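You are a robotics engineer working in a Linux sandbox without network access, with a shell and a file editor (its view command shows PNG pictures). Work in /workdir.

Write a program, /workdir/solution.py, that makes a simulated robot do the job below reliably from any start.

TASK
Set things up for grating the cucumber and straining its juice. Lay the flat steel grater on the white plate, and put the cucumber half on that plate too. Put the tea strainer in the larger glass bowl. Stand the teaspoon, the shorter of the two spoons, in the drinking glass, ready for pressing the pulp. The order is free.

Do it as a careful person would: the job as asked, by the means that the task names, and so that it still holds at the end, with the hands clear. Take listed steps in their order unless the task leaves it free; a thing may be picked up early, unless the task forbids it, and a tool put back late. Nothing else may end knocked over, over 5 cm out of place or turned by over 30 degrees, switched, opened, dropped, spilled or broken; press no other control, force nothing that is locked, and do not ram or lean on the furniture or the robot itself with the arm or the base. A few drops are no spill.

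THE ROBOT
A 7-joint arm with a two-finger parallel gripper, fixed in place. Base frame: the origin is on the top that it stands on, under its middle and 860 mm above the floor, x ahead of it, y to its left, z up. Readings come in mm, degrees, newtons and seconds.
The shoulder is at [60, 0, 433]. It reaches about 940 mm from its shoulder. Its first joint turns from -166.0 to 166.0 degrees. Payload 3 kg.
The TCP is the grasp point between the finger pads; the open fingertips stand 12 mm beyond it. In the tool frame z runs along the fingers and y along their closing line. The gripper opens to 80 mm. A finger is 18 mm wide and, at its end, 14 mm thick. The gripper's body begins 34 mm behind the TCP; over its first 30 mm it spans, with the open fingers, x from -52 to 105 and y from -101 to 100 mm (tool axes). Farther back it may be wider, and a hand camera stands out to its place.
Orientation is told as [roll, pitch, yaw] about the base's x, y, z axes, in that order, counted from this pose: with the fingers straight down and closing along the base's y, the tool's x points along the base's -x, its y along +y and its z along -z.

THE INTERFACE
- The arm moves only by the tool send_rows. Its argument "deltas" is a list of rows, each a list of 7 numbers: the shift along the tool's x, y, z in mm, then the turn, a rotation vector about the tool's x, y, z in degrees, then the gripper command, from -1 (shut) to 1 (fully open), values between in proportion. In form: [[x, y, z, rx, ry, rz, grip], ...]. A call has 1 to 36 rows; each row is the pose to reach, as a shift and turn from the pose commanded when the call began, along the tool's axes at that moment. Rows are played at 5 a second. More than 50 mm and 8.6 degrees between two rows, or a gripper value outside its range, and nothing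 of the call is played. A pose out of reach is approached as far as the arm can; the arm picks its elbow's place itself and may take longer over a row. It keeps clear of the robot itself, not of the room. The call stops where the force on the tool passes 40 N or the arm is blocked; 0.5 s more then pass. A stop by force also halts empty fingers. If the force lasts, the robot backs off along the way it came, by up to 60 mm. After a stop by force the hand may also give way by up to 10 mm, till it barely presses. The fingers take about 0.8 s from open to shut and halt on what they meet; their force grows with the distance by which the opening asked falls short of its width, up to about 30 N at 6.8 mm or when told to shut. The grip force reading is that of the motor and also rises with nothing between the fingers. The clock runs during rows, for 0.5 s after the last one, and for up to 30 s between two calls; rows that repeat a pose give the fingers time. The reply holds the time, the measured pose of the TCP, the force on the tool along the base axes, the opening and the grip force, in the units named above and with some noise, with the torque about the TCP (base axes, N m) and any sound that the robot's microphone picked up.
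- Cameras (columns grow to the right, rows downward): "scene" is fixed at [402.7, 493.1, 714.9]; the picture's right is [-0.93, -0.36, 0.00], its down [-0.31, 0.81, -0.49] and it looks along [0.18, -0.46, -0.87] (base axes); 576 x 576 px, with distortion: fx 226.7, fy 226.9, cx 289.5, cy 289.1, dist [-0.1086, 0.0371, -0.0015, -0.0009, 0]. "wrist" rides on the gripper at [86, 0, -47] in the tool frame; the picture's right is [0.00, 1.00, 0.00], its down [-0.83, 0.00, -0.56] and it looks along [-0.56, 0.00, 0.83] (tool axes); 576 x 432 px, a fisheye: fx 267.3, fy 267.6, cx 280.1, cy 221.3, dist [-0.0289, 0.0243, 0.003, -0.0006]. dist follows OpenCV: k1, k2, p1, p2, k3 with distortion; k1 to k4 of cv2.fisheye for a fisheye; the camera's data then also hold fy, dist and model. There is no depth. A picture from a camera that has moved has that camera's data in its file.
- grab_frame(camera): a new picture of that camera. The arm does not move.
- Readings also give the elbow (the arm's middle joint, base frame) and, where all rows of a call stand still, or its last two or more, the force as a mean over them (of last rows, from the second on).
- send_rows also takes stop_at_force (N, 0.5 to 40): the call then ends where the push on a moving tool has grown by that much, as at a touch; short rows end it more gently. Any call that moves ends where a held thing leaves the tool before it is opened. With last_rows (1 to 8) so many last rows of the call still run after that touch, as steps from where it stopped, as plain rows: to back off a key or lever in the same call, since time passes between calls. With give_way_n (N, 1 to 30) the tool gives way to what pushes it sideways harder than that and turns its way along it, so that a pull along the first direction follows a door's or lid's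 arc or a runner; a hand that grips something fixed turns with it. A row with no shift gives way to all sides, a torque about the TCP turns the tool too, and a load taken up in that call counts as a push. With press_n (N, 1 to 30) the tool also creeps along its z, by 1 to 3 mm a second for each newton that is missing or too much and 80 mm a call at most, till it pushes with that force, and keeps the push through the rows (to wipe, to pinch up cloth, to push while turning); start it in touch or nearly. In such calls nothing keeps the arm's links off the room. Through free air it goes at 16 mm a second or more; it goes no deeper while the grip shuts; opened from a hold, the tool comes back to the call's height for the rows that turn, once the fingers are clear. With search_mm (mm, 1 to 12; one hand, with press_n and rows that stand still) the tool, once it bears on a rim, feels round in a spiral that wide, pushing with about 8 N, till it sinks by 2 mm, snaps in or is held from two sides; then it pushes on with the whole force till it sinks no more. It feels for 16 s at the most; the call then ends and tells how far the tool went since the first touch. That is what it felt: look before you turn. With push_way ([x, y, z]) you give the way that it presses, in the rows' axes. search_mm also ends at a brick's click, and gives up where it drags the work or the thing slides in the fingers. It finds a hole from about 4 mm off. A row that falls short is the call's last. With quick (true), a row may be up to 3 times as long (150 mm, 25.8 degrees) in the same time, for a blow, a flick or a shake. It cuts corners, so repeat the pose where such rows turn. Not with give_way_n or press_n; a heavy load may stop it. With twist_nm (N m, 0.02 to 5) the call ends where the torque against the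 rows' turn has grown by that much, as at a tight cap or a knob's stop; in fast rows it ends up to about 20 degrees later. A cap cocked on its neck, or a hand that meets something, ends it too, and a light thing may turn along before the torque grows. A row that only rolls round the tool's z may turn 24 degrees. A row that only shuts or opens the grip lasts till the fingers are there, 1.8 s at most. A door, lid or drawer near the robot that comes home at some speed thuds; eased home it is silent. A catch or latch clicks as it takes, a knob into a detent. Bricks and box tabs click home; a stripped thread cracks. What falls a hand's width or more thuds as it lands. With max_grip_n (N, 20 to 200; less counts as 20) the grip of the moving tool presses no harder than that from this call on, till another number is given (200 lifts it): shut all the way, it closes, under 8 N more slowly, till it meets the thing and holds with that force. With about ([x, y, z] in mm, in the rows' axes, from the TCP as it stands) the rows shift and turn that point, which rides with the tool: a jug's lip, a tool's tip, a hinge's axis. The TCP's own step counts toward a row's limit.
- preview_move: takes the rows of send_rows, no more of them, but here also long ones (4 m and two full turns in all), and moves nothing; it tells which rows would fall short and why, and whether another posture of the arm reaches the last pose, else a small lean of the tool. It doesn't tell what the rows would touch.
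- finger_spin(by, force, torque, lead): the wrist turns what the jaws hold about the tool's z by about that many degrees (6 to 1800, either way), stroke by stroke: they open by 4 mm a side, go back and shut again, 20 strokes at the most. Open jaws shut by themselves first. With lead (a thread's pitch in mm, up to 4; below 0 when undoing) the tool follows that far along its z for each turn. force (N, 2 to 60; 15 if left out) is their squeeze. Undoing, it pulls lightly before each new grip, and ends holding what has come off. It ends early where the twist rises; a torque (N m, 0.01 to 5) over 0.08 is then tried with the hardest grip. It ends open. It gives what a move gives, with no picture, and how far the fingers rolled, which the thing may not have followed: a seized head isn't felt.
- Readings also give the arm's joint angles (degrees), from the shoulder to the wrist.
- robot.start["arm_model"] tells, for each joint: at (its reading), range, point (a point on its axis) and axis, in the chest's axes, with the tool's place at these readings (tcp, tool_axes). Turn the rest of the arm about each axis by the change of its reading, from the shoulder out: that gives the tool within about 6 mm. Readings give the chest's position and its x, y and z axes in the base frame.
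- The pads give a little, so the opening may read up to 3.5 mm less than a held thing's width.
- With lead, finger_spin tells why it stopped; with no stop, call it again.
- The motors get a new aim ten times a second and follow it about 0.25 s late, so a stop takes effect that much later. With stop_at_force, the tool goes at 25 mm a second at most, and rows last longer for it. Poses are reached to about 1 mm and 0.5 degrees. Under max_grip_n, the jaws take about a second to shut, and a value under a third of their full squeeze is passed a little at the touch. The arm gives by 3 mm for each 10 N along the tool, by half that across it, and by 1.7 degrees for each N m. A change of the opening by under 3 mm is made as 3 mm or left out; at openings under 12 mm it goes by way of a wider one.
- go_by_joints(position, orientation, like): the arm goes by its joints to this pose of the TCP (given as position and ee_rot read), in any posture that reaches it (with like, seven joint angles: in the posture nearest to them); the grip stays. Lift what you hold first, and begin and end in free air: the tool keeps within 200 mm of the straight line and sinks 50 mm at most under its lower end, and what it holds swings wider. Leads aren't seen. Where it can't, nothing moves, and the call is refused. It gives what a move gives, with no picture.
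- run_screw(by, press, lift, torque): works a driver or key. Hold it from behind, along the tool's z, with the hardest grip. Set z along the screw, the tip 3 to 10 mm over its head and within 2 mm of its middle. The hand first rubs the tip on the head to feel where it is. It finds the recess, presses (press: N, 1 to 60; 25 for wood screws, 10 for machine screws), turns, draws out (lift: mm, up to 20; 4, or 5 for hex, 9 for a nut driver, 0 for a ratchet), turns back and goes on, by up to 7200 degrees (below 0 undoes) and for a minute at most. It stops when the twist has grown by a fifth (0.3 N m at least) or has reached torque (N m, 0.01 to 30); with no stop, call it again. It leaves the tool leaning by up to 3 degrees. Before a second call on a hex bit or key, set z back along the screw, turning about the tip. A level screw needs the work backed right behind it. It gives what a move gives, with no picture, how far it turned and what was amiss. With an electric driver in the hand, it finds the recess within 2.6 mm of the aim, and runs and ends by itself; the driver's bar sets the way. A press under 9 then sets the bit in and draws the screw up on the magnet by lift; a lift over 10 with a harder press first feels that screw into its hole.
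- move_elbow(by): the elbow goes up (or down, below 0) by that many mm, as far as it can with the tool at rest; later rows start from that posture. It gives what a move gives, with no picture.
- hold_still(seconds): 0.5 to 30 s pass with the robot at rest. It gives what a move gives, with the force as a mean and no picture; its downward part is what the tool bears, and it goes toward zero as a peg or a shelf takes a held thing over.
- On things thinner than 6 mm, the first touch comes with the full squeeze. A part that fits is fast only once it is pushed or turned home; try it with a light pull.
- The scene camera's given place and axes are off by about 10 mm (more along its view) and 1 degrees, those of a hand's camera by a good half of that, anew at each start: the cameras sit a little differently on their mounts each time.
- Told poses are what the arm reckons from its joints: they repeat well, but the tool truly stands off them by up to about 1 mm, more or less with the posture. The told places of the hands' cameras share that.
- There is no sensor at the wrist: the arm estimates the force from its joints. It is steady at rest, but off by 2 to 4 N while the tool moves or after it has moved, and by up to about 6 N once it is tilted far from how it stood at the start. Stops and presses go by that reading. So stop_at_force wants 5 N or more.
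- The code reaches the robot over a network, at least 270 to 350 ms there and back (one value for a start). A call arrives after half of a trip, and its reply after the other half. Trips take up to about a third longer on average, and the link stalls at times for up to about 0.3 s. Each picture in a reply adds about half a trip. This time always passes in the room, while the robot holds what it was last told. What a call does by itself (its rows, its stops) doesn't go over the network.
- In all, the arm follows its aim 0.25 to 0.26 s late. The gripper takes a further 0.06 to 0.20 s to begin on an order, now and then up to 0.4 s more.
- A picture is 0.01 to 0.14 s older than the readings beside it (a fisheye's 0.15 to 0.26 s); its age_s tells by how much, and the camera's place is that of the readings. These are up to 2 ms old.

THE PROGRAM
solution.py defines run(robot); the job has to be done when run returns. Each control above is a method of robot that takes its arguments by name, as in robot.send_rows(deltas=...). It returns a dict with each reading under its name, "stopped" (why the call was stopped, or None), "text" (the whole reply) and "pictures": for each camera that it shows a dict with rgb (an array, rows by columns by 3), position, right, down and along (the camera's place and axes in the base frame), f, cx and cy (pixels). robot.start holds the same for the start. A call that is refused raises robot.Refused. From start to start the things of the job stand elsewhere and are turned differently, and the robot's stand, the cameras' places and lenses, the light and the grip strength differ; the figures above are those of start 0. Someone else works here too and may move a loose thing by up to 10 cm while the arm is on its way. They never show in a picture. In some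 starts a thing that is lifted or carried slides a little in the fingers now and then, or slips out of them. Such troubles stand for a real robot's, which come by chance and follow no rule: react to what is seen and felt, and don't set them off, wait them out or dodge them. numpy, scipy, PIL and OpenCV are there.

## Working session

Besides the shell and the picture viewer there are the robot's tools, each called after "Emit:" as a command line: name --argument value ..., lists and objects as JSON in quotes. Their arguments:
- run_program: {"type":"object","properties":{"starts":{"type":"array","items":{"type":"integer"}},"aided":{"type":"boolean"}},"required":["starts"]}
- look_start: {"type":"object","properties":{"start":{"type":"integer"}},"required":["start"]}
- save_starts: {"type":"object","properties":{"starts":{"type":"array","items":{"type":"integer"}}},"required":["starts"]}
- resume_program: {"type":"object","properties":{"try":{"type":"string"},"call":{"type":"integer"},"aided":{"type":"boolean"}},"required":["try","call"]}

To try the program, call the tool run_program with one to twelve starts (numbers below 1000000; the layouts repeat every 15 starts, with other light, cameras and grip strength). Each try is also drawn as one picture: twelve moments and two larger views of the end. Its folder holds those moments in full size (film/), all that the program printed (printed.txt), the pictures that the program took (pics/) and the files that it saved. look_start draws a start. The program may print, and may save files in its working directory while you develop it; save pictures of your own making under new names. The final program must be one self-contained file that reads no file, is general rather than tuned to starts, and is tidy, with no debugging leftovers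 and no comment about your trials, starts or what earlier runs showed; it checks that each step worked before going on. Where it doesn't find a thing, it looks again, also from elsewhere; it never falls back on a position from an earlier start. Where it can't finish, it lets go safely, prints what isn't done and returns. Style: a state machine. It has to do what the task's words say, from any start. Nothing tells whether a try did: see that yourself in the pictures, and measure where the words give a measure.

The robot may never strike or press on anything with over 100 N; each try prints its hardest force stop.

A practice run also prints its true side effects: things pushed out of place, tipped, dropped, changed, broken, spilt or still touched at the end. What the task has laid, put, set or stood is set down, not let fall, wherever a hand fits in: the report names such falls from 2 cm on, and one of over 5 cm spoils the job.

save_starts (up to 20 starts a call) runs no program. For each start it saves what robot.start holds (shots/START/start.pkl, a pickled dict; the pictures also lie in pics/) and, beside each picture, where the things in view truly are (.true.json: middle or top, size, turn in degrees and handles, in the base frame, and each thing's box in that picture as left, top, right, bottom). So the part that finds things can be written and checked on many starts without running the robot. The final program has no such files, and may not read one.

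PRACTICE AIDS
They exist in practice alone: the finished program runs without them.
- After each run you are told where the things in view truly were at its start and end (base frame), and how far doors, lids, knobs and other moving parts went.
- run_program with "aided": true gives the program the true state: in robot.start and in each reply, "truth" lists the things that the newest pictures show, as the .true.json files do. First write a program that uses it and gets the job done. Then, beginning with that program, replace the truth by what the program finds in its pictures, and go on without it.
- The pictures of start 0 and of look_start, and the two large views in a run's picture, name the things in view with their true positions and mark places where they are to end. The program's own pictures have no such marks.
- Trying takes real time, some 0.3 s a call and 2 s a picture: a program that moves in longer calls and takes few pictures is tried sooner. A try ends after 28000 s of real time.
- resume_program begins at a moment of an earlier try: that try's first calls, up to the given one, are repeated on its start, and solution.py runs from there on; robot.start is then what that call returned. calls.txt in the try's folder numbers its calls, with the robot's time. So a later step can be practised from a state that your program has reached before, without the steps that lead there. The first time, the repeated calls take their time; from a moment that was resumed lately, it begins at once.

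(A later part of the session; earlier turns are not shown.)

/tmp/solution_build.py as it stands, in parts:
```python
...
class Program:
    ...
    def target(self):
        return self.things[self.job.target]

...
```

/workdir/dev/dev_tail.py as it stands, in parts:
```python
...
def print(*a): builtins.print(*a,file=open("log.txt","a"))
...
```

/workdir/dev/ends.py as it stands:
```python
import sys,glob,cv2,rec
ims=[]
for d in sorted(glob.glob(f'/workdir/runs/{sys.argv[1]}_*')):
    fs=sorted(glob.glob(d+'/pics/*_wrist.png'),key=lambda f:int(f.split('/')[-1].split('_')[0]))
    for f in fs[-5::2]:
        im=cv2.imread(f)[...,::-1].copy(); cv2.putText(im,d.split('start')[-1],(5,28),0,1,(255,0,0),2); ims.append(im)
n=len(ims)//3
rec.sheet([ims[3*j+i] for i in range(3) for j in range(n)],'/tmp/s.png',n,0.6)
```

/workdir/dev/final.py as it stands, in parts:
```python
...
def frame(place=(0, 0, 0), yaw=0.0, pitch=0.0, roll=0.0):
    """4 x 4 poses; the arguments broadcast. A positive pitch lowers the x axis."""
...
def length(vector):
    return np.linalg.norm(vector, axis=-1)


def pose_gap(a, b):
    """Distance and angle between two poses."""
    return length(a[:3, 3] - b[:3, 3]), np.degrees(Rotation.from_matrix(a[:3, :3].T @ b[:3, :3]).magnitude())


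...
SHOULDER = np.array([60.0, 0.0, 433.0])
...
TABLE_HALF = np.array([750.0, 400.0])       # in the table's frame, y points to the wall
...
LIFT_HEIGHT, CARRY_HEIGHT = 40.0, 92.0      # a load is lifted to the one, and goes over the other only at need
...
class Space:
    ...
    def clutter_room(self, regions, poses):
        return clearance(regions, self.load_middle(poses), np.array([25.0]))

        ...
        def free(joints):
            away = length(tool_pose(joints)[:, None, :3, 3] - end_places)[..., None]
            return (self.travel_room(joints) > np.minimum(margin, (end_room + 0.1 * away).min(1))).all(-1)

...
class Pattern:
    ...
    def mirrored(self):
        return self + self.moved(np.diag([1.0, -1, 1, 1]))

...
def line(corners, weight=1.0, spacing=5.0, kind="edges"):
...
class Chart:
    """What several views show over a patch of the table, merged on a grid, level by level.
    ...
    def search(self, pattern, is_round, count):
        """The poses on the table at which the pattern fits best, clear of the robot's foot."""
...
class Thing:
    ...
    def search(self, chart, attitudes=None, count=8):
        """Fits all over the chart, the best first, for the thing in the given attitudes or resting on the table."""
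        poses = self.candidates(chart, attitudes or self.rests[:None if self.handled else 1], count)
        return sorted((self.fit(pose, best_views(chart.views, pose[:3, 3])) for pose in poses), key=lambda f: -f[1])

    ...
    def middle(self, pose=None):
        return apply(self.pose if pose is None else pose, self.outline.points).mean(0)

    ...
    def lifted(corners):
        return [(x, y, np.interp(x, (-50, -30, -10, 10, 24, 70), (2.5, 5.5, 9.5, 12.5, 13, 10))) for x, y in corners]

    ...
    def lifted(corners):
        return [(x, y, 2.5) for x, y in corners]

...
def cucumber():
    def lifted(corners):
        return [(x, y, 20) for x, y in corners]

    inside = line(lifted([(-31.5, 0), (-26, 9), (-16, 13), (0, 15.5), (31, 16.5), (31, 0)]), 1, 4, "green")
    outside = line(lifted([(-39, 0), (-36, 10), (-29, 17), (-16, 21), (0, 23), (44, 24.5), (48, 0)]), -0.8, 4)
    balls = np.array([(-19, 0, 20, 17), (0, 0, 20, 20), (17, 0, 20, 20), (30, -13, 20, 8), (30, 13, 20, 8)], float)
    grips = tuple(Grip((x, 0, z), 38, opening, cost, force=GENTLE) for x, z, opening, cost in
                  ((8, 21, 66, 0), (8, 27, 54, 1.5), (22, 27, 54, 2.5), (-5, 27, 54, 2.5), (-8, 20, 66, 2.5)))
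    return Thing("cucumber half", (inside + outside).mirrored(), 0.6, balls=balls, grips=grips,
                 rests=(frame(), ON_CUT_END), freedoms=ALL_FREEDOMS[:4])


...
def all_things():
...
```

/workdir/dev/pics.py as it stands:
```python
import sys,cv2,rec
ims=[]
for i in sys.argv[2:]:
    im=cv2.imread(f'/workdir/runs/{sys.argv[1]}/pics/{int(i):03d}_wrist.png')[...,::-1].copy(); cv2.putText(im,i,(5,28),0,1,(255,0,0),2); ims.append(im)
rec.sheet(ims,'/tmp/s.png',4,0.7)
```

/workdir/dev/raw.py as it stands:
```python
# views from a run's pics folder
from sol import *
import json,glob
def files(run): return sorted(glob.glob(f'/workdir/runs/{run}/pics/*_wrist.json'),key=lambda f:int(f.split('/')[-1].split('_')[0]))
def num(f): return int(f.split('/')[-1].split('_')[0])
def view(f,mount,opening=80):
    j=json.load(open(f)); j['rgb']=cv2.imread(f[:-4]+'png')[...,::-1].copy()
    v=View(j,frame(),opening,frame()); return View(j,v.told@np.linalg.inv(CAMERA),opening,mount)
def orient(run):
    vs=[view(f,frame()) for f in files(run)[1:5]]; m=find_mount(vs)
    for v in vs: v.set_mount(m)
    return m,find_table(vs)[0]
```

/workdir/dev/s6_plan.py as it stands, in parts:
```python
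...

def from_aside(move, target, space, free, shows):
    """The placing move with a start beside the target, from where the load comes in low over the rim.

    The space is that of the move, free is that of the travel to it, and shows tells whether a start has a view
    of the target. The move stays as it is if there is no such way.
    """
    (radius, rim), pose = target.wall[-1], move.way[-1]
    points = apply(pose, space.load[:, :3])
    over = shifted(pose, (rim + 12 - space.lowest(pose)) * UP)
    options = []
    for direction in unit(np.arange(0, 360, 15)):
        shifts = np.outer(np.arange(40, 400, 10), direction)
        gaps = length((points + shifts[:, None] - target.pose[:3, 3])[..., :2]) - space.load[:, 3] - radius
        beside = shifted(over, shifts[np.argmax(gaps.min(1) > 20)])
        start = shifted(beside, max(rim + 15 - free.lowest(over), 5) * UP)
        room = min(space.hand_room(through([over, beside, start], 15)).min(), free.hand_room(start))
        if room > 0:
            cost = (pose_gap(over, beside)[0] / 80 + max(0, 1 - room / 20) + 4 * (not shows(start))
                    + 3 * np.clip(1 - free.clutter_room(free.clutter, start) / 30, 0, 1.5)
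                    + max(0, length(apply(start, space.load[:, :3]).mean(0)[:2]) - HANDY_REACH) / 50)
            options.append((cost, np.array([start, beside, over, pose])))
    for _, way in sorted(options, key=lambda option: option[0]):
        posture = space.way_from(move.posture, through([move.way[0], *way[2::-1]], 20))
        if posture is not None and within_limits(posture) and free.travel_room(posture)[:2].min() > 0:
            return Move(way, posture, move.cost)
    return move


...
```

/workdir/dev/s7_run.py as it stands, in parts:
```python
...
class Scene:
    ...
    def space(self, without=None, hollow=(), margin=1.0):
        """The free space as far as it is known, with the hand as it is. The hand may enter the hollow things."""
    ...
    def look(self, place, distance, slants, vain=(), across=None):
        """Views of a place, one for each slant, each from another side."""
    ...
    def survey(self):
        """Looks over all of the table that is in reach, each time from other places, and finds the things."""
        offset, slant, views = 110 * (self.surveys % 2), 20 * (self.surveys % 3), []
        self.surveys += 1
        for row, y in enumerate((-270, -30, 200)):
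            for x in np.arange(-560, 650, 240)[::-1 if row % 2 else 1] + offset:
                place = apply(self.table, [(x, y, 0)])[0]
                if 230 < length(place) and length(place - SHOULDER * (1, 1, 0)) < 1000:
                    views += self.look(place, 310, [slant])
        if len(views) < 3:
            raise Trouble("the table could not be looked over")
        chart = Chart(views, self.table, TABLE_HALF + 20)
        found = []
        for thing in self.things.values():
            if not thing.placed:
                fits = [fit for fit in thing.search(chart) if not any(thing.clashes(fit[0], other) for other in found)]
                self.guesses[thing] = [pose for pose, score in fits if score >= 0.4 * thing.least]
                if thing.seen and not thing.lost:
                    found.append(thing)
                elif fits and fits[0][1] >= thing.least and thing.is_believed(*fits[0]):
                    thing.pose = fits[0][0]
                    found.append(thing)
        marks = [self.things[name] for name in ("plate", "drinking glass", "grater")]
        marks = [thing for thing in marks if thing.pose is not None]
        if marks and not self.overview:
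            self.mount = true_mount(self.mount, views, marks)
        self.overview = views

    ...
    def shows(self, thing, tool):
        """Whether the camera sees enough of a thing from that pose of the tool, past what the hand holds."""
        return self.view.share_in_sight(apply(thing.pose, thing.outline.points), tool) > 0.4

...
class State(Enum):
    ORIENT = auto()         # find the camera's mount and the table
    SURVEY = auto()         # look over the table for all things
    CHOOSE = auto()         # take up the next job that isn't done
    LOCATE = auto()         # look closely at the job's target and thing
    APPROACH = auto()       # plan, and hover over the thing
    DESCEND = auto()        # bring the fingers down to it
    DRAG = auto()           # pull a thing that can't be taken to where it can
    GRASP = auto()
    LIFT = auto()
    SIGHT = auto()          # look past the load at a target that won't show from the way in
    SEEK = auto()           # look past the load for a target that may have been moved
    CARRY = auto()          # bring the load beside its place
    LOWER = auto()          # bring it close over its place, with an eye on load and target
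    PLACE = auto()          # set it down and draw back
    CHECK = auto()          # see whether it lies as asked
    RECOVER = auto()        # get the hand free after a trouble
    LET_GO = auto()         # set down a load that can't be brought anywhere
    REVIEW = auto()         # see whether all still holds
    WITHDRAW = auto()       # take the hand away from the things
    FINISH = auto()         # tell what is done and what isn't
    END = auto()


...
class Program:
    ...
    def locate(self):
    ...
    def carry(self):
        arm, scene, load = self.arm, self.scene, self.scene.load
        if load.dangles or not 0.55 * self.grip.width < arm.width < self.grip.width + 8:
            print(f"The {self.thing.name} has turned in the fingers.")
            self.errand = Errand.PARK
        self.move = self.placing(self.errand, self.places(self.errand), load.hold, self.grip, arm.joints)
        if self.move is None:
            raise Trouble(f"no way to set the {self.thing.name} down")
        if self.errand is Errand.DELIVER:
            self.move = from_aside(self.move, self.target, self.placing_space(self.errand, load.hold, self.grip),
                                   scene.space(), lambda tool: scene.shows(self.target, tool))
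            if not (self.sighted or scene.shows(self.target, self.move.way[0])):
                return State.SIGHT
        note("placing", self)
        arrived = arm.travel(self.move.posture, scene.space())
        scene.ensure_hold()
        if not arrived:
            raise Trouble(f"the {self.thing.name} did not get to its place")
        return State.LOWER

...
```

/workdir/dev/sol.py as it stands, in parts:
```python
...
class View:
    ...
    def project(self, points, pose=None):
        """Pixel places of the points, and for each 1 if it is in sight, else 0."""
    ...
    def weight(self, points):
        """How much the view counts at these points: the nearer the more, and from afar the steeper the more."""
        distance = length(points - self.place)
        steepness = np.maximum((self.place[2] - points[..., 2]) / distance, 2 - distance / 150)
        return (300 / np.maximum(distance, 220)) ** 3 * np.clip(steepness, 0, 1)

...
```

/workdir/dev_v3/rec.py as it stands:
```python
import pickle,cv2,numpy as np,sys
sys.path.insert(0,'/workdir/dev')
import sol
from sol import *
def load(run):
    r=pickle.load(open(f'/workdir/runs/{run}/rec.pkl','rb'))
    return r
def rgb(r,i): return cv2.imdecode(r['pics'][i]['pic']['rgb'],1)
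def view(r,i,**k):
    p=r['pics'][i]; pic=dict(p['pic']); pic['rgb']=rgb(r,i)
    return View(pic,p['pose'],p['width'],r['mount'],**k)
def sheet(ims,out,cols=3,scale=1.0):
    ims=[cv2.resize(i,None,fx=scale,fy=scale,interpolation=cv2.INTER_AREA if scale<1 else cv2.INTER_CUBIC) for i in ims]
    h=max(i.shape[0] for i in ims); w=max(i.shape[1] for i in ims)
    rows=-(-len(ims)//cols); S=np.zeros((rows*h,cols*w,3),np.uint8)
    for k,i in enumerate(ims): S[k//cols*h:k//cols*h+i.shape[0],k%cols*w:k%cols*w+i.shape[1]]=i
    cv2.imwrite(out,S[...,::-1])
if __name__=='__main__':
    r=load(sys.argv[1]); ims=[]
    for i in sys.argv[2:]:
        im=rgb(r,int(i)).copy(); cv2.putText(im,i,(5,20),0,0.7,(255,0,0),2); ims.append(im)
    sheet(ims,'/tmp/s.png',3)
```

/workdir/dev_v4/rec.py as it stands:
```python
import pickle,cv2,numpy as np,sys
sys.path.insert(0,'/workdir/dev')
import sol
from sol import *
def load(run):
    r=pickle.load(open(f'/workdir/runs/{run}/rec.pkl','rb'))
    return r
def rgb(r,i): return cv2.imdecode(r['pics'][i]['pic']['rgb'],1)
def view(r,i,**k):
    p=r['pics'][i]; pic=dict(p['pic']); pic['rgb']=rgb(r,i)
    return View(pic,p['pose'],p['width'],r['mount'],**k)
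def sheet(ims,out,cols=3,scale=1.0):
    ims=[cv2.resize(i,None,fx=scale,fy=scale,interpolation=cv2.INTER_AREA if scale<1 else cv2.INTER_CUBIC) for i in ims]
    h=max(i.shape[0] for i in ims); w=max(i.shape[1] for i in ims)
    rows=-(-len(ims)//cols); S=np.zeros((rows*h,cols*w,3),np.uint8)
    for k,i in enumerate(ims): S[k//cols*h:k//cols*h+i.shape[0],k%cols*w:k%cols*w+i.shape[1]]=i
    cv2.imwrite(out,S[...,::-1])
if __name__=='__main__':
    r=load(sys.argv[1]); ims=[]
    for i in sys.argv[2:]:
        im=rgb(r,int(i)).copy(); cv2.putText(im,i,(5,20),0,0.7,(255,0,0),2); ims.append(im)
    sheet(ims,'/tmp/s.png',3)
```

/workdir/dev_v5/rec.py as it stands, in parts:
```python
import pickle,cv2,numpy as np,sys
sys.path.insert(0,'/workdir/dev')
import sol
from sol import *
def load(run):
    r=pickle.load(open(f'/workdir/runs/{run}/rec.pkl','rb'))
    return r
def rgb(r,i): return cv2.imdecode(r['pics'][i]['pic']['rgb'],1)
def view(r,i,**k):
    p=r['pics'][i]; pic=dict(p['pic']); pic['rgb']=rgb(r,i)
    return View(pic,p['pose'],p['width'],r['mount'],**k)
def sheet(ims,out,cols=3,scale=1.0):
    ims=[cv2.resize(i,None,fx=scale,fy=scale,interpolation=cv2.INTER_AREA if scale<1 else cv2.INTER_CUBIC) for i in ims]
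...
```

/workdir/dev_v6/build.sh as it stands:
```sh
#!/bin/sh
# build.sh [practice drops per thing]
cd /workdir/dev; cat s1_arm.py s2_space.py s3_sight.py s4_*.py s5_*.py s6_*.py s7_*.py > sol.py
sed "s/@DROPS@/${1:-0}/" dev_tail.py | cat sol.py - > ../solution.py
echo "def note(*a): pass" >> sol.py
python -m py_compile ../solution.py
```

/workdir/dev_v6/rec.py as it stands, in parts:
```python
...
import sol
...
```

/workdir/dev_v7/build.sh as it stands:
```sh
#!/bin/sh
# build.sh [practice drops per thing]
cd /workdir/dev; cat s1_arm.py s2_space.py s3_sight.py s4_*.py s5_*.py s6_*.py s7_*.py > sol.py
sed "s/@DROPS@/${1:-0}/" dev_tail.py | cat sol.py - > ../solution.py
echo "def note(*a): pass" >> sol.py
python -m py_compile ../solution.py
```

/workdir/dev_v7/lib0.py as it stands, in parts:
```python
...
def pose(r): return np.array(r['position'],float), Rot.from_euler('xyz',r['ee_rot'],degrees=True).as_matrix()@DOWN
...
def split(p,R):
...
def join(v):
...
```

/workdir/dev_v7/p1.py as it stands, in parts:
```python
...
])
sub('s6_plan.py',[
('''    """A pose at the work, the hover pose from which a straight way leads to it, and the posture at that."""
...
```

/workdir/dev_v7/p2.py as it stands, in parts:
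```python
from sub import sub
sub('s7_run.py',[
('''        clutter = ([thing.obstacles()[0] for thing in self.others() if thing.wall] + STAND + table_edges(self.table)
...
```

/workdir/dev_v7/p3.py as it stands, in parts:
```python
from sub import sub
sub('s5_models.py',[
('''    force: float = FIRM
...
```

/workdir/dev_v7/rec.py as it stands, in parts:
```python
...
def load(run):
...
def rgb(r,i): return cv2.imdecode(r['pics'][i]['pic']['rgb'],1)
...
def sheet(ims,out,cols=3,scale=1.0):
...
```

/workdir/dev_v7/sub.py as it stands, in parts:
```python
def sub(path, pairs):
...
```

```bash
cd /workdir/dev; python t47.py grater | cut -c1-420 | sed -n '1,32p;/^030/,$p'; grep -n 'find cucumber' ../runs/0[123]*/log.txt | awk '$6<0.7' | cut -c1-150
```

```text
grater 111 slips 43 held s 2263
   x,w,rolled (-100, 30.0, False) n 3 slips 1 dangle 0 s 49
   x,w,rolled (-62, 30.0, False) n 5 slips 2 dangle 0 s 75
   x,w,rolled (-62, 30.0, True) n 3 slips 3 dangle 0 s 19
   x,w,rolled (32, 66.0, False) n 54 slips 17 dangle 1 s 1297
   x,w,rolled (32, 66.0, True) n 4 slips 2 dangle 0 s 62
   x,w,rolled (65, 66.0, False) n 30 slips 8 dangle 0 s 526
   x,w,rolled (65, 66.0, True) n 3 slips 3 dangle 0 s 100
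   x,w,rolled (100, 66.0, False) n 4 slips 2 dangle 0 s 62
   x,w,rolled (100, 66.0, True) n 5 slips 5 dangle 0 s 73
cucumber half 59 slips 0 held s 1413
   x,w,rolled (8, 38.0, False) n 58 slips 0 dangle 0 s 1391
   x,w,rolled (8, 38.0, True) n 1 slips 0 dangle 0 s 22
tea strainer 89 slips 7 held s 2547
   x,w,rolled (-65, 17.0, False) n 2 slips 0 dangle 0 s 42
   x,w,rolled (-65, 17.0, True) n 1 slips 0 dangle 0 s 25
   x,w,rolled (-45, 17.0, False) n 1 slips 0 dangle 0 s 28
   x,w,rolled (-45, 17.0, True) n 1 slips 1 dangle 0 s 7
   x,w,rolled (-25, 17.0, False) n 2 slips 0 dangle 0 s 49
   x,w,rolled (-10, 17.0, False) n 63 slips 4 dangle 3 s 1943
   x,w,rolled (-10, 17.0, True) n 2 slips 1 dangle 1 s 143
   x,w,rolled (44, 70.0, False) n 3 slips 1 dangle 0 s 44
   x,w,rolled (44, 70.0, True) n 10 slips 0 dangle 0 s 181
   x,w,rolled (46, 68.0, False) n 2 slips 0 dangle 0 s 48
   x,w,rolled (63, 2.0, False) n 2 slips 0 dangle 0 s 37
teaspoon 86 slips 5 held s 2058
   x,w,rolled (-48, 7.0, False) n 46 slips 3 dangle 0 s 1254
   x,w,rolled (-48, 7.0, True) n 1 slips 0 dangle 0 s 31
   x,w,rolled (-38, 7.0, False) n 11 slips 1 dangle 0 s 284
   x,w,rolled (-27, 7.0, False) n 13 slips 0 dangle 0 s 203
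   x,w,rolled (-27, 7.0, True) n 1 slips 0 dangle 0 s 18
   x,w,rolled (-17, 7.0, False) n 6 slips 0 dangle 0 s 131
030_start45: x32 a0 b0 w64.5 7s SLIP LIFT 65 | x65 a0 b0 w64.0 8s SLIP LIFT 96 | x32 a0 b0 w64.5 17s practice | x-62 a23 b-8 w28.8 6s SLIP LIFT 66 | x32 a0 b0 w64.5 20s DANGLE | x32 a15 b0 w64.5 7s SLIP LIFT 82 | x32 a15 b0 w64.5 22s SLIP LOWER 55 | x32 a-6 b4 w64.5 7s SLIP LIFT 86 | x32 a-6 b4 w64.5 30s ok | x100 a-15 b0 w63.8 7s SLIP LIFT 70 | x32 a0 b0 w64.5 39s ok | 
030_start47: x32 a0 b0 w64.0 14s practice | x65 a0 b0 w63.6 21s ok | 
030_start48: x32 a-15 b0 w64.3 24s practice | x65 a1 b13 w62.6 67s SLIP LOWER 52 | x32 a-9 b0 w64.3 19s ok | 
030_start49: x32 a0 b0 w64.1 25s practice | x100 a0 b-8 w63.2 7s SLIP LIFT 61 | x100 a0 b-8 w63.2 8s SLIP LIFT 49 | x100 a-14 b-8 w63.0 7s SLIP LIFT 63 | x65 a0 b-8 w63.5 17s SLIP SIGHT 80 | x65 a1 b-13 w62.6 16s SLIP SIGHT 75 | x65 a-15 b0 w63.7 13s SLIP CARRY 103 | x100 a-3 b13 w63.0 10s SLIP SIGHT 109 | x100 a12 b13 w63.4 41s SLIP SIGHT 78 | 
030_start50: x65 a-15 b0 w64.0 23s practice | x32 a-15 b0 w64.4 8s SLIP LIFT 59 | x32 a-15 b0 w64.4 11s SLIP CARRY 88 | x65 a4 b0 w64.4 7s SLIP LIFT 86 | x65 a17 b0 w64.4 25s ok | 
031_start51: x32 a0 b0 w64.0 7s SLIP LIFT 58 | x65 a15 b0 w63.8 19s ok | 
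031_start52: x32 a0 b0 w64.3 17s ok | 
031_start53: x-62 a15 b0 w29.1 19s ok | x32 a0 b0 w64.3 19s ok | 
031_start54: x65 a0 b0 w64.1 18s ok | 
031_start55: x32 a25 b0 w64.3 51s ok | 
032_start56: x32 a25 b0 w64.2 67s ok | 
032_start57: x32 a0 b0 w64.2 32s ok | 
032_start58: x32 a0 b0 w64.3 67s ok | 
032_start60: x32 a0 b0 w64.3 22s SLIP SIGHT 85 | x65 a11 b0 w64.3 28s ok | 
032_start61: x32 a-15 b0 w64.0 51s SLIP SIGHT 80 | x65 a15 b0 w63.8 13s SLIP CARRY 89 | x32 a0 b0 w64.0 26s ok | 
033_start52: x32 a0 b0 w64.2 45s SLIP SEEK 82 | x32 a0 b0 w64.2 14s SLIP LOWER 54 | x-62 a7 b0 w29.0 6s SLIP LIFT 81 | x32 a-23 b-3 w64.2 23s ok | 
033_start53: x-62 a15 b0 w29.1 20s ok | x32 a0 b0 w64.3 31s ok | 
033_start56: x32 a25 b0 w64.2 63s ok | 
033_start57: x32 a0 b0 w64.2 35s ok | 
033_start61: x32 a-15 b0 w64.0 65s ok | 
../runs/010_start0/log.txt:42:   find cucumber half [566.7, -60.3, 0.0] -135.3 score 0.99 true [565.0, -62.0, 19.0] yaw -127.0 tilt 3 z[-3.0, 42.0] er
../runs/010_start10/log.txt:49:   find cucumber half [-76.9, -227.0, 0.0] 74.3 score 0.99 true [-82.0, -229.0, 19.0] yaw 73.0 tilt 3 z[-3.0, 42.0] err
../runs/010_start12/log.txt:41:   find cucumber half [427.1, -133.0, 0.0] 158.6 score 0.99 true [429.0, -136.0, 19.0] yaw 160.0 tilt 3 z[-3.0, 42.0] e
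../runs/010_start2/log.txt:47:   find cucumber half [283.6, -393.0, 0.0] -163.8 score 0.99 true [289.0, -394.0, 19.0] yaw -165.0 tilt 3 z[-3.0, 42.0] 
../runs/010_start3/log.txt:41:   find cucumber half [562.4, -38.2, 0.0] -141.5 score 0.99 true [559.0, -41.0, 19.0] yaw -135.0 tilt 3 z[-3.0, 42.0] er
../runs/010_start5/log.txt:42:   find cucumber half [-5.9, -686.8, 0.0] -120.3 score 0.98 true [-5.0, -688.0, 19.0] yaw -115.0 tilt 3 z[-3.0, 42.0] er
../runs/010_start8/log.txt:58:   find cucumber half [653.0, -116.0, 0.0] 114.5 score 0.99 true [655.0, -117.0, 19.0] yaw 119.0 tilt 3 z[-3.0, 42.0] er
../runs/011_start17/log.txt:67:   find cucumber half [287.8, -397.0, 0.0] -167.8 score 0.97 true [289.0, -394.0, 19.0] yaw -165.0 tilt 3 z[-3.0, 42.0]
../runs/011_start18/log.txt:44:   find cucumber half [560.6, -39.7, 0.0] -137.4 score 0.97 true [559.0, -41.0, 19.0] yaw -135.0 tilt 3 z[-3.0, 42.0] e
../runs/011_start18/log.txt:57:   find cucumber half [561.3, -42.6, 0.0] -132.5 score 0.98 true [559.0, -41.0, 19.0] yaw -135.0 tilt 3 z[-3.0, 42.0] e
../runs/011_start20/log.txt:66:   find cucumber half [-6.5, -690.0, 0.0] -118.8 score 0.99 true [-5.0, -688.0, 19.0] yaw -115.0 tilt 3 z[-3.0, 42.0] e
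../runs/011_start23/log.txt:59:   find cucumber half [657.2, -117.9, 0.0] 117.3 score 0.92 true [655.0, -117.0, 19.0] yaw 119.0 tilt 3 z[-3.0, 42.0] e
../runs/021_start47/log.txt:94:   find cucumber half score 0.43 [300, -402, 19] y80 t0 true [306, -385, 36] y101 t90 err 17.8 pic 50 views 3
../runs/021_start47/log.txt:97:   find cucumber half score 0.43 [302, -380, 19] y147 t0 true [306, -385, 36] y101 t90 err 6.3 pic 53 views 3
../runs/021_start47/log.txt:99:   find cucumber half score 0.59 [-5, 299, 19] y130 t0 true [306, -385, 36] y101 t90 err 751.4 pic 56 views 3
../runs/021_start47/log.txt:101:   find cucumber half score 0.61 [-4, 299, 19] y129 t0 true [306, -385, 36] y101 t90 err 751.2 pic 59 views 3
../runs/021_start47/log.txt:109:   find cucumber half score 0.44 [299, -402, 19] y80 t0 true [306, -385, 36] y101 t90 err 18.2 pic 77 views 3
../runs/021_start47/log.txt:112:   find cucumber half score 0.43 [302, -380, 19] y146 t0 true [306, -385, 36] y101 t90 err 6.1 pic 80 views 3
../runs/021_start47/log.txt:127:   find cucumber half score 0.43 [299, -381, 19] y151 t0 true [306, -385, 36] y-42 t90 err 7.8 pic 87 views 3
../runs/021_start47/log.txt:129:   find cucumber half score 0.62 [-5, 299, 19] y131 t0 true [306, -385, 36] y-42 t90 err 751.0 pic 90 views 3
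../runs/021_start47/log.txt:147:   find cucumber half score 0.64 [-13, 289, 19] y130 t0 true [306, -385, 36] y-42 t90 err 745.3 pic 97 views 3
../runs/021_start47/log.txt:165:   find cucumber half score 0.62 [-28, 290, 19] y-67 t0 true [306, -385, 36] y-42 t90 err 752.7 pic 104 views 3
../runs/030_start49/log.txt:188:   find cucumber half score 0.44 [288, -297, 72] y-62 t0 true [281, -200, 19] y150 t90 err 97.4 pic 87 views 3
../runs/030_start49/log.txt:561:   find cucumber half score 0.56 [465, -75, 30] y177 t0 true [468, -75, 25] y179 t52 err 3.2 pic 295 views 3
../runs/030_start49/log.txt:564:   find cucumber half score 0.47 [453, -76, 36] y164 t89 true [468, -75, 25] y179 t52 err 15.2 pic 298 views 3
../runs/030_start49/log.txt:566:   find cucumber half score 0.15 [346, -172, 57] y-100 t89 true [468, -75, 25] y179 t52 err 155.8 pic 301 views 3
../runs/030_start49/log.txt:568:   find cucumber half score 0.58 [34, 265, 19] y134 t0 true [468, -75, 25] y179 t52 err 551.2 pic 304 views 3
../runs/030_start49/log.txt:577:   find cucumber half score 0.48 [470, -75, 19] y177 t0 true [468, -75, 25] y179 t52 err 1.8 pic 321 views 3
```

```bash
cd /workdir/dev; cat > /tmp/p.py <<'EOF'
from sub import sub
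sub('s5_models.py',[
('''    outside = line(lifted([(-39, 0), (-36, 10), (-29, 17), (-16, 21), (0, 23), (44, 24.5), (48, 0)]), -0.8, 4)
''','''    outside = (line(lifted([(-39, 0), (-36, 10), (-29, 17), (-16, 21), (0, 23), (44, 24.5), (48, 0)]), -0.8, 4)
               + line(lifted([(-28, 36), (32, 38)]), -3.5, 8))
'''),
('''(inside + outside).mirrored(), 0.6,''','''(inside + outside).mirrored(), 0.5,'''),
])
sub('s7_run.py',[
('''                if 230 < length(place) and length(place - SHOULDER * (1, 1, 0)) < 1000:
                    views += self.look(place, 310, [slant])
''','''                if length(place) > 100 and length(place - SHOULDER * (1, 1, 0)) < 1000:
                    views += self.look(place * max(1, 270 / length(place)), 310, [slant])
'''),
('''            if not (self.sighted or scene.shows(self.target, self.move.way[0])):
                return State.SIGHT
''','''            is_tall = self.target.wall[-1][1] > LIFT_HEIGHT
            if is_tall and not (self.sighted or scene.shows(self.target, self.move.way[0])):
                return State.SIGHT
'''),
("look past the load at a target that won't show from the way in","look past the load at a tall target that won't show from the way in"),
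('''                                   scene.space(), lambda tool: scene.shows(self.target, tool))
''','''                                   scene.space(), arm.pose, partial(scene.shows, self.target))
'''),
])
sub('s6_plan.py',[
('''def from_aside(move, target, space, free, shows):''','''def from_aside(move, target, space, free, now, shows):'''),
('''    The space is that of the move, free is that of the travel to it, and shows tells whether a start has a view
    of the target. The move stays as it is if there is no such way.
''','''    The space is that of the move, free is that of the travel to it from the pose now, and shows tells whether
    the target is in view from a pose. The move stays as it is if there is no such way.
'''),
('''            cost = (pose_gap(over, beside)[0] / 80 + max(0, 1 - room / 20) + 4 * (not shows(start))
                    + 3 * np.clip(1 - free.clutter_room(free.clutter, start) / 30, 0, 1.5)
''','''            cost = (pose_gap(over, beside)[0] / 80 + pose_gap(now, start)[0] / 150 + max(0, 1 - room / 20)
                    + 4 * (not shows(start)) + 3 * np.clip(1 - free.clutter_room(free.clutter, start) / 30, 0, 1.5)
'''),
])
EOF
PYTHONPATH=. python /tmp/p.py; ./build.sh; cp final.py ../solution.py
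cat > t52.py <<'EOF'
# cucumber: true and false scores in the first survey and close looks
from raw import *
import rec,re
C={62:(289,-394),63:(559,-41),64:(222,-332),65:(-5,-688),66:(585,-41),67:(421,-30),68:(655,-117),69:(547,14),70:(-82,-229),71:(462,-24)}
c=all_things()['cucumber half']
for d in sorted(glob.glob('/workdir/runs/03[45]_*')):
    run=d.split('/')[-1]; m,table=orient(run); vs=[view(f,m) for f in files(run)[5:26]]; vs=[v for v in vs if v.tool[2,3]>200]
    fits=c.search(Chart(vs,table,TABLE_HALF+20),count=20); t=np.array(C[int(run[-2:])])
    print(run,len(vs),'true',[round(s,2) for p,s in fits if length(p[:2,3]-t)<30][:1],'false',[(np.round(p[:2,3]).tolist(),round(s,2)) for p,s in fits if length(p[:2,3]-t)>60][:1],flush=True)
run='035_start70'; m,table=orient(run); near=[f for f in files(run) if 606<num(f)<713]
print([round(c.search(Chart([view(a,m),view(b,m)],frame((200,590,0)),(150,150)))[0][1],2) for a,b in zip(near,near[1:])])
for run in ['021_start47','030_start49','030_start45','030_start50','033_start57','033_start53','032_start56']:
    r=rec.load(run); out=[]
    for x in r['rec']:
        if x['what']=='find' and x['name']==c.name:
            vs=[rec.view(r,i) for i in range(x['pic']-x['n']+1,x['pic']+1)]; c.handled=x['n']==3
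            p,s=c.locate(Chart(vs,frame(x['pose'][:3,3]*(1,1,0)),(150,150)),False)
            tr=[t for i in range(x['pic']+1) for t in r['pics'][i]['truth'] or [] if t['name']==c.name][-1]
            out.append('%.2f>%.2f e%.0f t%d'%(x['score'],s,length(c.middle(p)[:2]-tr['centre'][:2]),tr['tilt']))
    print(run,' | '.join(out),flush=True)
EOF
python t52.py 2>&1 | grep -v '^   '
```

```text
034_start62 12 true [0.86] false []
034_start63 12 true [0.87] false [([-116.0, 206.0], 0.45)]
034_start64 11 true [0.46] false [([16.0, 250.0], 0.44)]
034_start65 12 true [0.88] false []
034_start66 13 true [0.81] false [([-172.0, 241.0], 0.24)]
035_start67 13 true [0.8] false []
035_start68 12 true [0.82] false [([-68.0, 204.0], 0.56)]
035_start69 12 true [0.87] false [([-165.0, 204.0], 0.45)]
035_start70 15 true [0.5] false [([243.0, 570.0], 0.14)]
035_start71 13 true [0.85] false [([-118.0, 204.0], 0.43)]
[0.21, 0.19, 0.21, 0.2, 0.02, 0.03, 0.08, 0.0, 0.2, 0.2, 0.03, 0.03, 0.06, 0.0, 0.2, 0.2, 0.2, 0.02, 0.04, 0.07, 0.0, 0.2, 0.2, 0.19, 0.02, 0.03, 0.06, 0.0, 0.18, 0.29, 0.72, 0.13, 0.24]
021_start47 0.99>0.99 e3 t3 | 0.43>0.65 e2 t90 | 0.43>0.61 e2 t90 | 0.59>0.32 e740 t90 | 0.61>0.26 e723 t90 | 0.44>0.64 e2 t90 | 0.43>0.62 e2 t90 | 0.43>0.53 e7 t90 | 0.62>0.34 e737 t90 | 0.64>0.35 e732 t90 | 0.62>0.28 e770 t90
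030_start49 0.96>0.96 e7 t3 | 0.44>0.68 e48 t90 | 0.88>0.88 e8 t90 | 0.95>0.95 e7 t90 | 0.56>0.56 e9 t52 | 0.47>0.47 e16 t52 | 0.15>0.39 e83 t52 | 0.58>0.43 e563 t52 | 0.48>0.49 e4 t52
030_start45 0.98>0.98 e4 t3
030_start50 0.99>0.99 e4 t3 | 0.93>0.93 e4 t90
033_start57 0.98>0.98 e8 t3
033_start53 0.97>0.97 e7 t3
032_start56 0.99>0.99 e5 t3 | 0.93>0.93 e3 t103 | 0.99>0.99 e5 t103
```

```bash
cd /workdir/dev; python - <<'EOF'
from raw import *
import rec
ims=[]
c=all_things()['cucumber half']
for run,pos,ids in (('035_start70',None,(705,707)),('035_start68',(-68,204,20),None),('034_start64',(222,-332,20),None),('034_start63',(-116,206,20),None)):
    m,table=orient(run); fs=files(run)
    if ids: vs=[(num(f),view(f,m)) for f in fs if num(f) in ids]
    else:
        al=[(num(f),view(f,m)) for f in fs[5:18]]; vs=sorted(al,key=lambda x:-float(x[1].weight(np.array(pos,float))*x[1].project(np.array([pos],float))[1][0]))[:2]
    for n,v in vs:
        im=v.rgb.copy(); cv2.putText(im,f'{run[-2:]} {n}',(5,28),0,1,(255,0,0),2)
        if pos: s=v.project(np.array([pos],float))[0][0]; cv2.circle(im,(int(s.real),int(s.imag)),35,(255,0,0),1)
        ims.append(im)
rec.sheet(ims,'/tmp/s.png',4,0.7)
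EOF
grep -h 'find cucumber half score' ../runs/0[123]*/log.txt | grep 'views 2' | awk '{for(i=1;i<=NF;i++) if($i=="err") e=$(i+1); if(e<15) print $5}' | sort | head -12 | tr '\n' ' '
```

```text
0.90 0.90 0.92 0.92 0.95 0.95 0.95 0.96 0.96 0.96 0.97 0.97 
```

View /tmp/s.png

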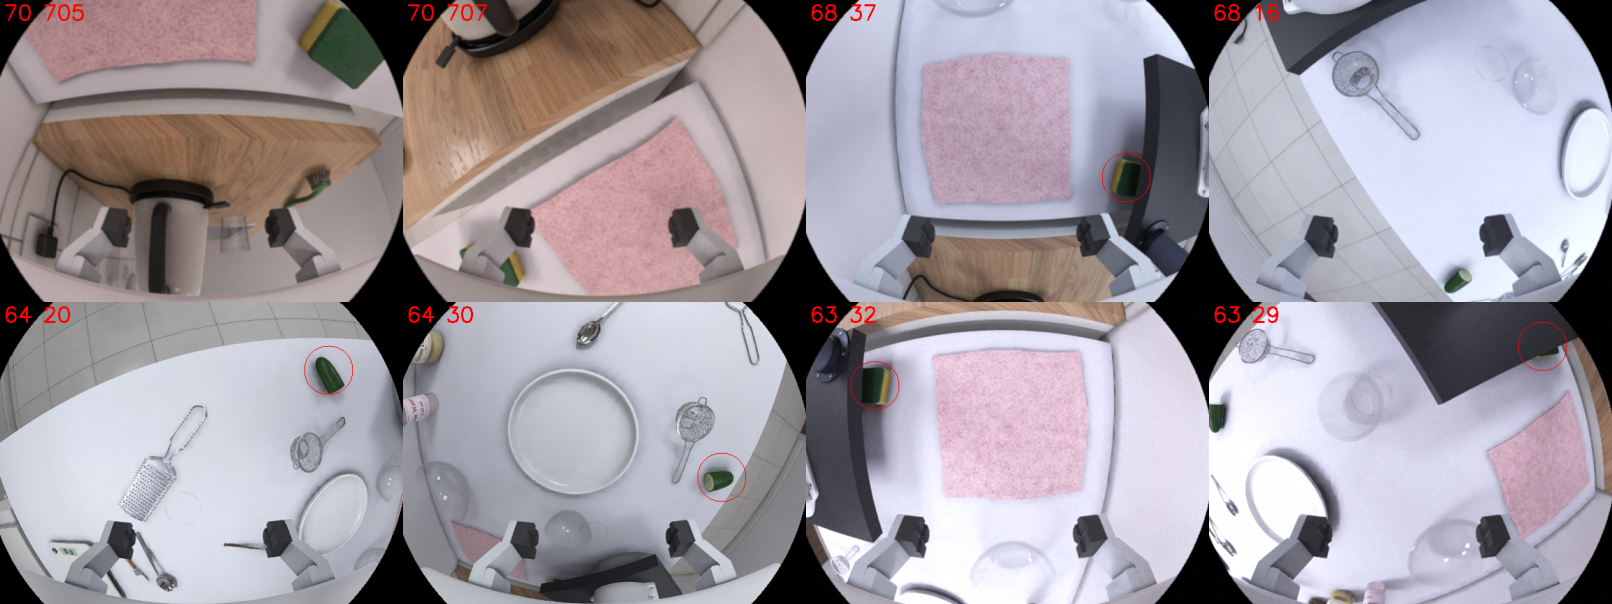

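```bash
cd /workdir/dev; sed -i 's/(inside + outside).mirrored(), 0.5,/(inside + outside).mirrored(), 0.72,/' s5_models.py; ./build.sh; grep -n 'mirrored(), 0.72' s5_models.py
```

```text
244:    return Thing("cucumber half", (inside + outside).mirrored(), 0.72, balls=balls, grips=grips,
```

Emit:
run_program --starts '[70,85,72,73,74]' --aided true

```text
start 70: the program ran to its end; ended at 1151 s after 569 calls; force stops 0; side effects: none; picture: runs/036_start70/film.png
truly, at the start (base frame, mm): grater middle [-32.0, -473.0, 2.0], turned 1.0 degrees; plate middle [271.0, -56.0, 11.0], turned 12.0 degrees; cucumber half middle [-82.0, -229.0, 19.0], turned 73.0 degrees; tea strainer middle [78.0, 272.0, 24.0], turned 9.0 degrees; large glass bowl middle [563.0, 161.0, 35.0], turned -156.0 degrees; teaspoon middle [280.0, -346.0, 7.0], turned 74.0 degrees; tumbler middle [413.0, -343.0, 46.0], turned 64.0 degrees; oil dropper bottle middle [606.0, -50.0, 610.0], turned -94.0 degrees; lid middle [600.0, -29.0, 144.0], turned -82.0 degrees; oil dropper bottle middle [606.0, 10.0, 610.0], turned -100.0 degrees; clay mask jar middle [606.0, -140.0, 595.0], turned -88.0 degrees; coffee jar middle [594.0, 108.0, 617.0], turned -63.0 degrees; lid middle [606.0, -140.0, 618.0], turned -88.0 degrees; lid middle [606.0, -50.0, 645.0], turned -94.0 degrees; lid middle [606.0, 10.0, 645.0], turned -100.0 degrees; lid middle [594.0, 108.0, 659.0], turned -63.0 degrees
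truly, at the end (base frame, mm): grater middle [322.0, -68.0, 19.0], turned 45.0 degrees; plate middle [271.0, -56.0, 11.0], turned 12.0 degrees; cucumber half middle [246.0, -100.0, 25.0], turned 151.0 degrees; tea strainer middle [530.0, 135.0, 57.0], turned 39.0 degrees; large glass bowl middle [562.0, 160.0, 35.0], turned -157.0 degrees; teaspoon middle [414.0, -330.0, 67.0], turned -94.0 degrees; tumbler middle [413.0, -343.0, 46.0], turned 64.0 degrees; lid middle [600.0, -29.0, 144.0], turned -82.0 degrees; small glass bowl middle [240.0, 171.0, 24.0], turned -90.0 degrees; coffee jar middle [594.0, 108.0, 617.0], turned -63.0 degrees; rose water bottle middle [600.0, -29.0, 74.0], turned -82.0 degrees; oil dropper bottle middle [606.0, 10.0, 610.0], turned -100.0 degrees; oil dropper bottle middle [606.0, -50.0, 610.0], turned -94.0 degrees; lid middle [594.0, 108.0, 659.0], turned -63.0 degrees; green clay jar middle [641.0, 218.0, 617.0], turned -105.0 degrees; lid middle [606.0, 10.0, 645.0], turned -100.0 degrees
truly, parts that move: kitchen scale tare button slides from 0 (shut) to 2 (open) mm: -0 at the start, -0 to -0 on the way, -0 at the end; dial turns from 0 (shut) to 355 (open) degrees: 0 at the start, 0 to 0 on the way, 0 at the end; kettle switch turns from 0 (shut) to 14 (open) degrees: 0 at the start, 0 to 0 on the way, 0 at the end

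start 85: the program ran to its end; ended at 502 s after 259 calls; force stops 0; side effects: none; picture: runs/036_start85/film.png
truly, at the start (base frame, mm): grater middle [-32.0, -473.0, 2.0], turned 1.0 degrees; plate middle [271.0, -56.0, 11.0], turned 12.0 degrees; cucumber half middle [-82.0, -229.0, 19.0], turned 73.0 degrees; tea strainer middle [78.0, 272.0, 24.0], turned 9.0 degrees; large glass bowl middle [563.0, 161.0, 35.0], turned -156.0 degrees; teaspoon middle [280.0, -346.0, 7.0], turned 74.0 degrees; tumbler middle [413.0, -343.0, 46.0], turned 64.0 degrees; lid middle [600.0, -29.0, 144.0], turned -82.0 degrees; rose water bottle middle [600.0, -29.0, 74.0], turned -82.0 degrees; small glass bowl middle [240.0, 171.0, 24.0], turned -90.0 degrees; lid middle [605.0, -149.0, 86.0], turned -96.0 degrees
truly, at the end (base frame, mm): grater middle [323.0, -56.0, 19.0], turned 59.0 degrees; plate middle [271.0, -56.0, 11.0], turned 12.0 degrees; cucumber half middle [246.0, -102.0, 25.0], turned 150.0 degrees; tea strainer middle [555.0, 120.0, 58.0], turned 80.0 degrees; large glass bowl middle [563.0, 161.0, 35.0], turned -155.0 degrees; teaspoon middle [413.0, -330.0, 67.0], turned -91.0 degrees; tumbler middle [413.0, -343.0, 46.0], turned 64.0 degrees; lid middle [600.0, -29.0, 144.0], turned -82.0 degrees; small glass bowl middle [240.0, 171.0, 24.0], turned -90.0 degrees; rose water bottle middle [600.0, -29.0, 74.0], turned -82.0 degrees; lid middle [605.0, -149.0, 86.0], turned -96.0 degrees; gram flour jar middle [605.0, -149.0, 45.0], turned -96.0 degrees
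truly, parts that move: kitchen scale tare button slides from 0 (shut) to 2 (open) mm: -0 at the start, -0 to -0 on the way, -0 at the end; kettle switch turns from 0 (shut) to 14 (open) degrees: 0 at the start, 0 to 0 on the way, 0 at the end; dial turns from 0 (shut) to 355 (open) degrees: 0 at the start, 0 to 0 on the way, 0 at the end

start 72: the program ran to its end; ended at 616 s after 293 calls; force stops 0; side effects: none; picture: runs/036_start72/film.png
truly, at the start (base frame, mm): grater middle [667.0, -131.0, 2.0], turned -131.0 degrees; plate middle [476.0, 208.0, 11.0], turned 13.0 degrees; cucumber half middle [429.0, -136.0, 19.0], turned 160.0 degrees; tea strainer middle [215.0, -26.0, 24.0], turned 68.0 degrees; large glass bowl middle [271.0, 445.0, 35.0], turned -10.0 degrees; teaspoon middle [850.0, -52.0, 7.0], turned -95.0 degrees; tumbler middle [846.0, 368.0, 46.0], turned -34.0 degrees; coffee jar middle [292.0, 494.0, 617.0], turned 27.0 degrees; oil dropper bottle middle [390.0, 506.0, 610.0], turned -10.0 degrees; lid middle [292.0, 494.0, 659.0], turned 27.0 degrees; lid middle [105.0, 518.0, 659.0], turned 58.0 degrees; lid middle [390.0, 506.0, 645.0], turned -10.0 degrees; oil dropper bottle middle [450.0, 506.0, 610.0], turned -4.0 degrees; lid middle [424.0, 500.0, 144.0], turned 8.0 degrees; lid middle [-2.0, 486.0, 659.0], turned 12.0 degrees; lid middle [450.0, 506.0, 645.0], turned -4.0 degrees
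truly, at the end (base frame, mm): grater middle [431.0, 186.0, 19.0], turned -90.0 degrees; plate middle [476.0, 208.0, 11.0], turned 13.0 degrees; cucumber half middle [485.0, 262.0, 25.0], turned 169.0 degrees; tea strainer middle [278.0, 407.0, 57.0], turned 100.0 degrees; large glass bowl middle [271.0, 445.0, 35.0], turned -10.0 degrees; teaspoon middle [846.0, 381.0, 68.0], turned -95.0 degrees; tumbler middle [846.0, 368.0, 46.0], turned -34.0 degrees; lid middle [424.0, 500.0, 144.0], turned 8.0 degrees; small glass bowl middle [224.0, 140.0, 24.0], turned 0.0 degrees; coffee jar middle [292.0, 494.0, 617.0], turned 27.0 degrees; oats jar middle [105.0, 518.0, 617.0], turned 58.0 degrees; green clay jar middle [182.0, 541.0, 617.0], turned -15.0 degrees; rose water bottle middle [424.0, 500.0, 74.0], turned 8.0 degrees; oil dropper bottle middle [390.0, 506.0, 610.0], turned -10.0 degrees; lid middle [292.0, 494.0, 659.0], turned 27.0 degrees; lid middle [182.0, 541.0, 659.0], turned -15.0 degrees
truly, parts that move: kitchen scale tare button slides from 0 (shut) to 2 (open) mm: -0 at the start, -0 to -0 on the way, -0 at the end; kettle switch turns from 0 (shut) to 14 (open) degrees: 0 at the start, 0 to 0 on the way, 0 at the end

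start 73: the program ran to its end; ended at 395 s after 204 calls; force stops 0; side effects: none; picture: runs/036_start73/film.png
truly, at the start (base frame, mm): grater middle [786.0, -73.0, 2.0], turned -98.0 degrees; plate middle [557.0, 124.0, 11.0], turned -90.0 degrees; cucumber half middle [393.0, -74.0, 19.0], turned 100.0 degrees; tea strainer middle [328.0, 81.0, 24.0], turned -178.0 degrees; large glass bowl middle [263.0, 600.0, 35.0], turned 123.0 degrees; teaspoon middle [768.0, 159.0, 7.0], turned -22.0 degrees; tumbler middle [625.0, 430.0, 46.0], turned 36.0 degrees; small glass bowl middle [250.0, 216.0, 24.0], turned 0.0 degrees
truly, at the end (base frame, mm): grater middle [512.0, 150.0, 19.0], turned -91.0 degrees; plate middle [557.0, 124.0, 11.0], turned -90.0 degrees; cucumber half middle [557.0, 72.0, 25.0], turned -171.0 degrees; tea strainer middle [287.0, 572.0, 57.0], turned 129.0 degrees; large glass bowl middle [263.0, 600.0, 35.0], turned 123.0 degrees; teaspoon middle [614.0, 435.0, 67.0], turned -31.0 degrees; tumbler middle [625.0, 430.0, 46.0], turned 36.0 degrees; small glass bowl middle [250.0, 216.0, 24.0], turned 0.0 degrees; lid middle [450.0, 576.0, 144.0], turned 8.0 degrees; face cloth middle [-34.0, 502.0, 3.0], its own corners [[-155.0, 365.0, 4.0], [94.0, 378.0, 3.0], [83.0, 630.0, 4.0], [-166.0, 617.0, 4.0]], 100% lying open; coffee jar middle [342.0, 594.0, 617.0], turned 27.0 degrees; sponge middle [-120.0, 230.0, 16.0]
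truly, parts that move: kitchen scale tare button slides from 0 (shut) to 2 (open) mm: -0 at the start, -0 to -0 on the way, -0 at the end; kettle switch turns from 0 (shut) to 14 (open) degrees: 0 at the start, 0 to 0 on the way, 0 at the end

start 74: the program ran to its end; ended at 376 s after 200 calls; force stops 0; side effects: none; picture: runs/036_start74/film.png
truly, at the start (base frame, mm): grater middle [926.0, -57.0, 2.0], turned 81.0 degrees; plate middle [626.0, 180.0, 11.0], turned 0.0 degrees; cucumber half middle [620.0, -10.0, 19.0], turned -26.0 degrees; tea strainer middle [268.0, 31.0, 24.0], turned 63.0 degrees; large glass bowl middle [369.0, 442.0, 35.0], turned 50.0 degrees; teaspoon middle [795.0, 239.0, 7.0], turned 107.0 degrees; tumbler middle [760.0, 493.0, 46.0], turned 150.0 degrees
truly, at the end (base frame, mm): grater middle [669.0, 159.0, 18.0], turned 91.0 degrees; plate middle [626.0, 180.0, 11.0], turned 0.0 degrees; cucumber half middle [616.0, 235.0, 25.0], turned 11.0 degrees; tea strainer middle [349.0, 408.0, 57.0], turned 60.0 degrees; large glass bowl middle [369.0, 442.0, 35.0], turned 50.0 degrees; teaspoon middle [771.0, 500.0, 67.0], turned -151.0 degrees; tumbler middle [761.0, 493.0, 46.0], turned 149.0 degrees; small glass bowl middle [326.0, 240.0, 24.0], turned 0.0 degrees
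truly, parts that move: kitchen scale tare button slides from 0 (shut) to 2 (open) mm: -0 at the start, -0 to -0 on the way, -0 at the end; kettle switch turns from 0 (shut) to 14 (open) degrees: 0 at the start, 0 to 0 on the way, 0 at the end
```

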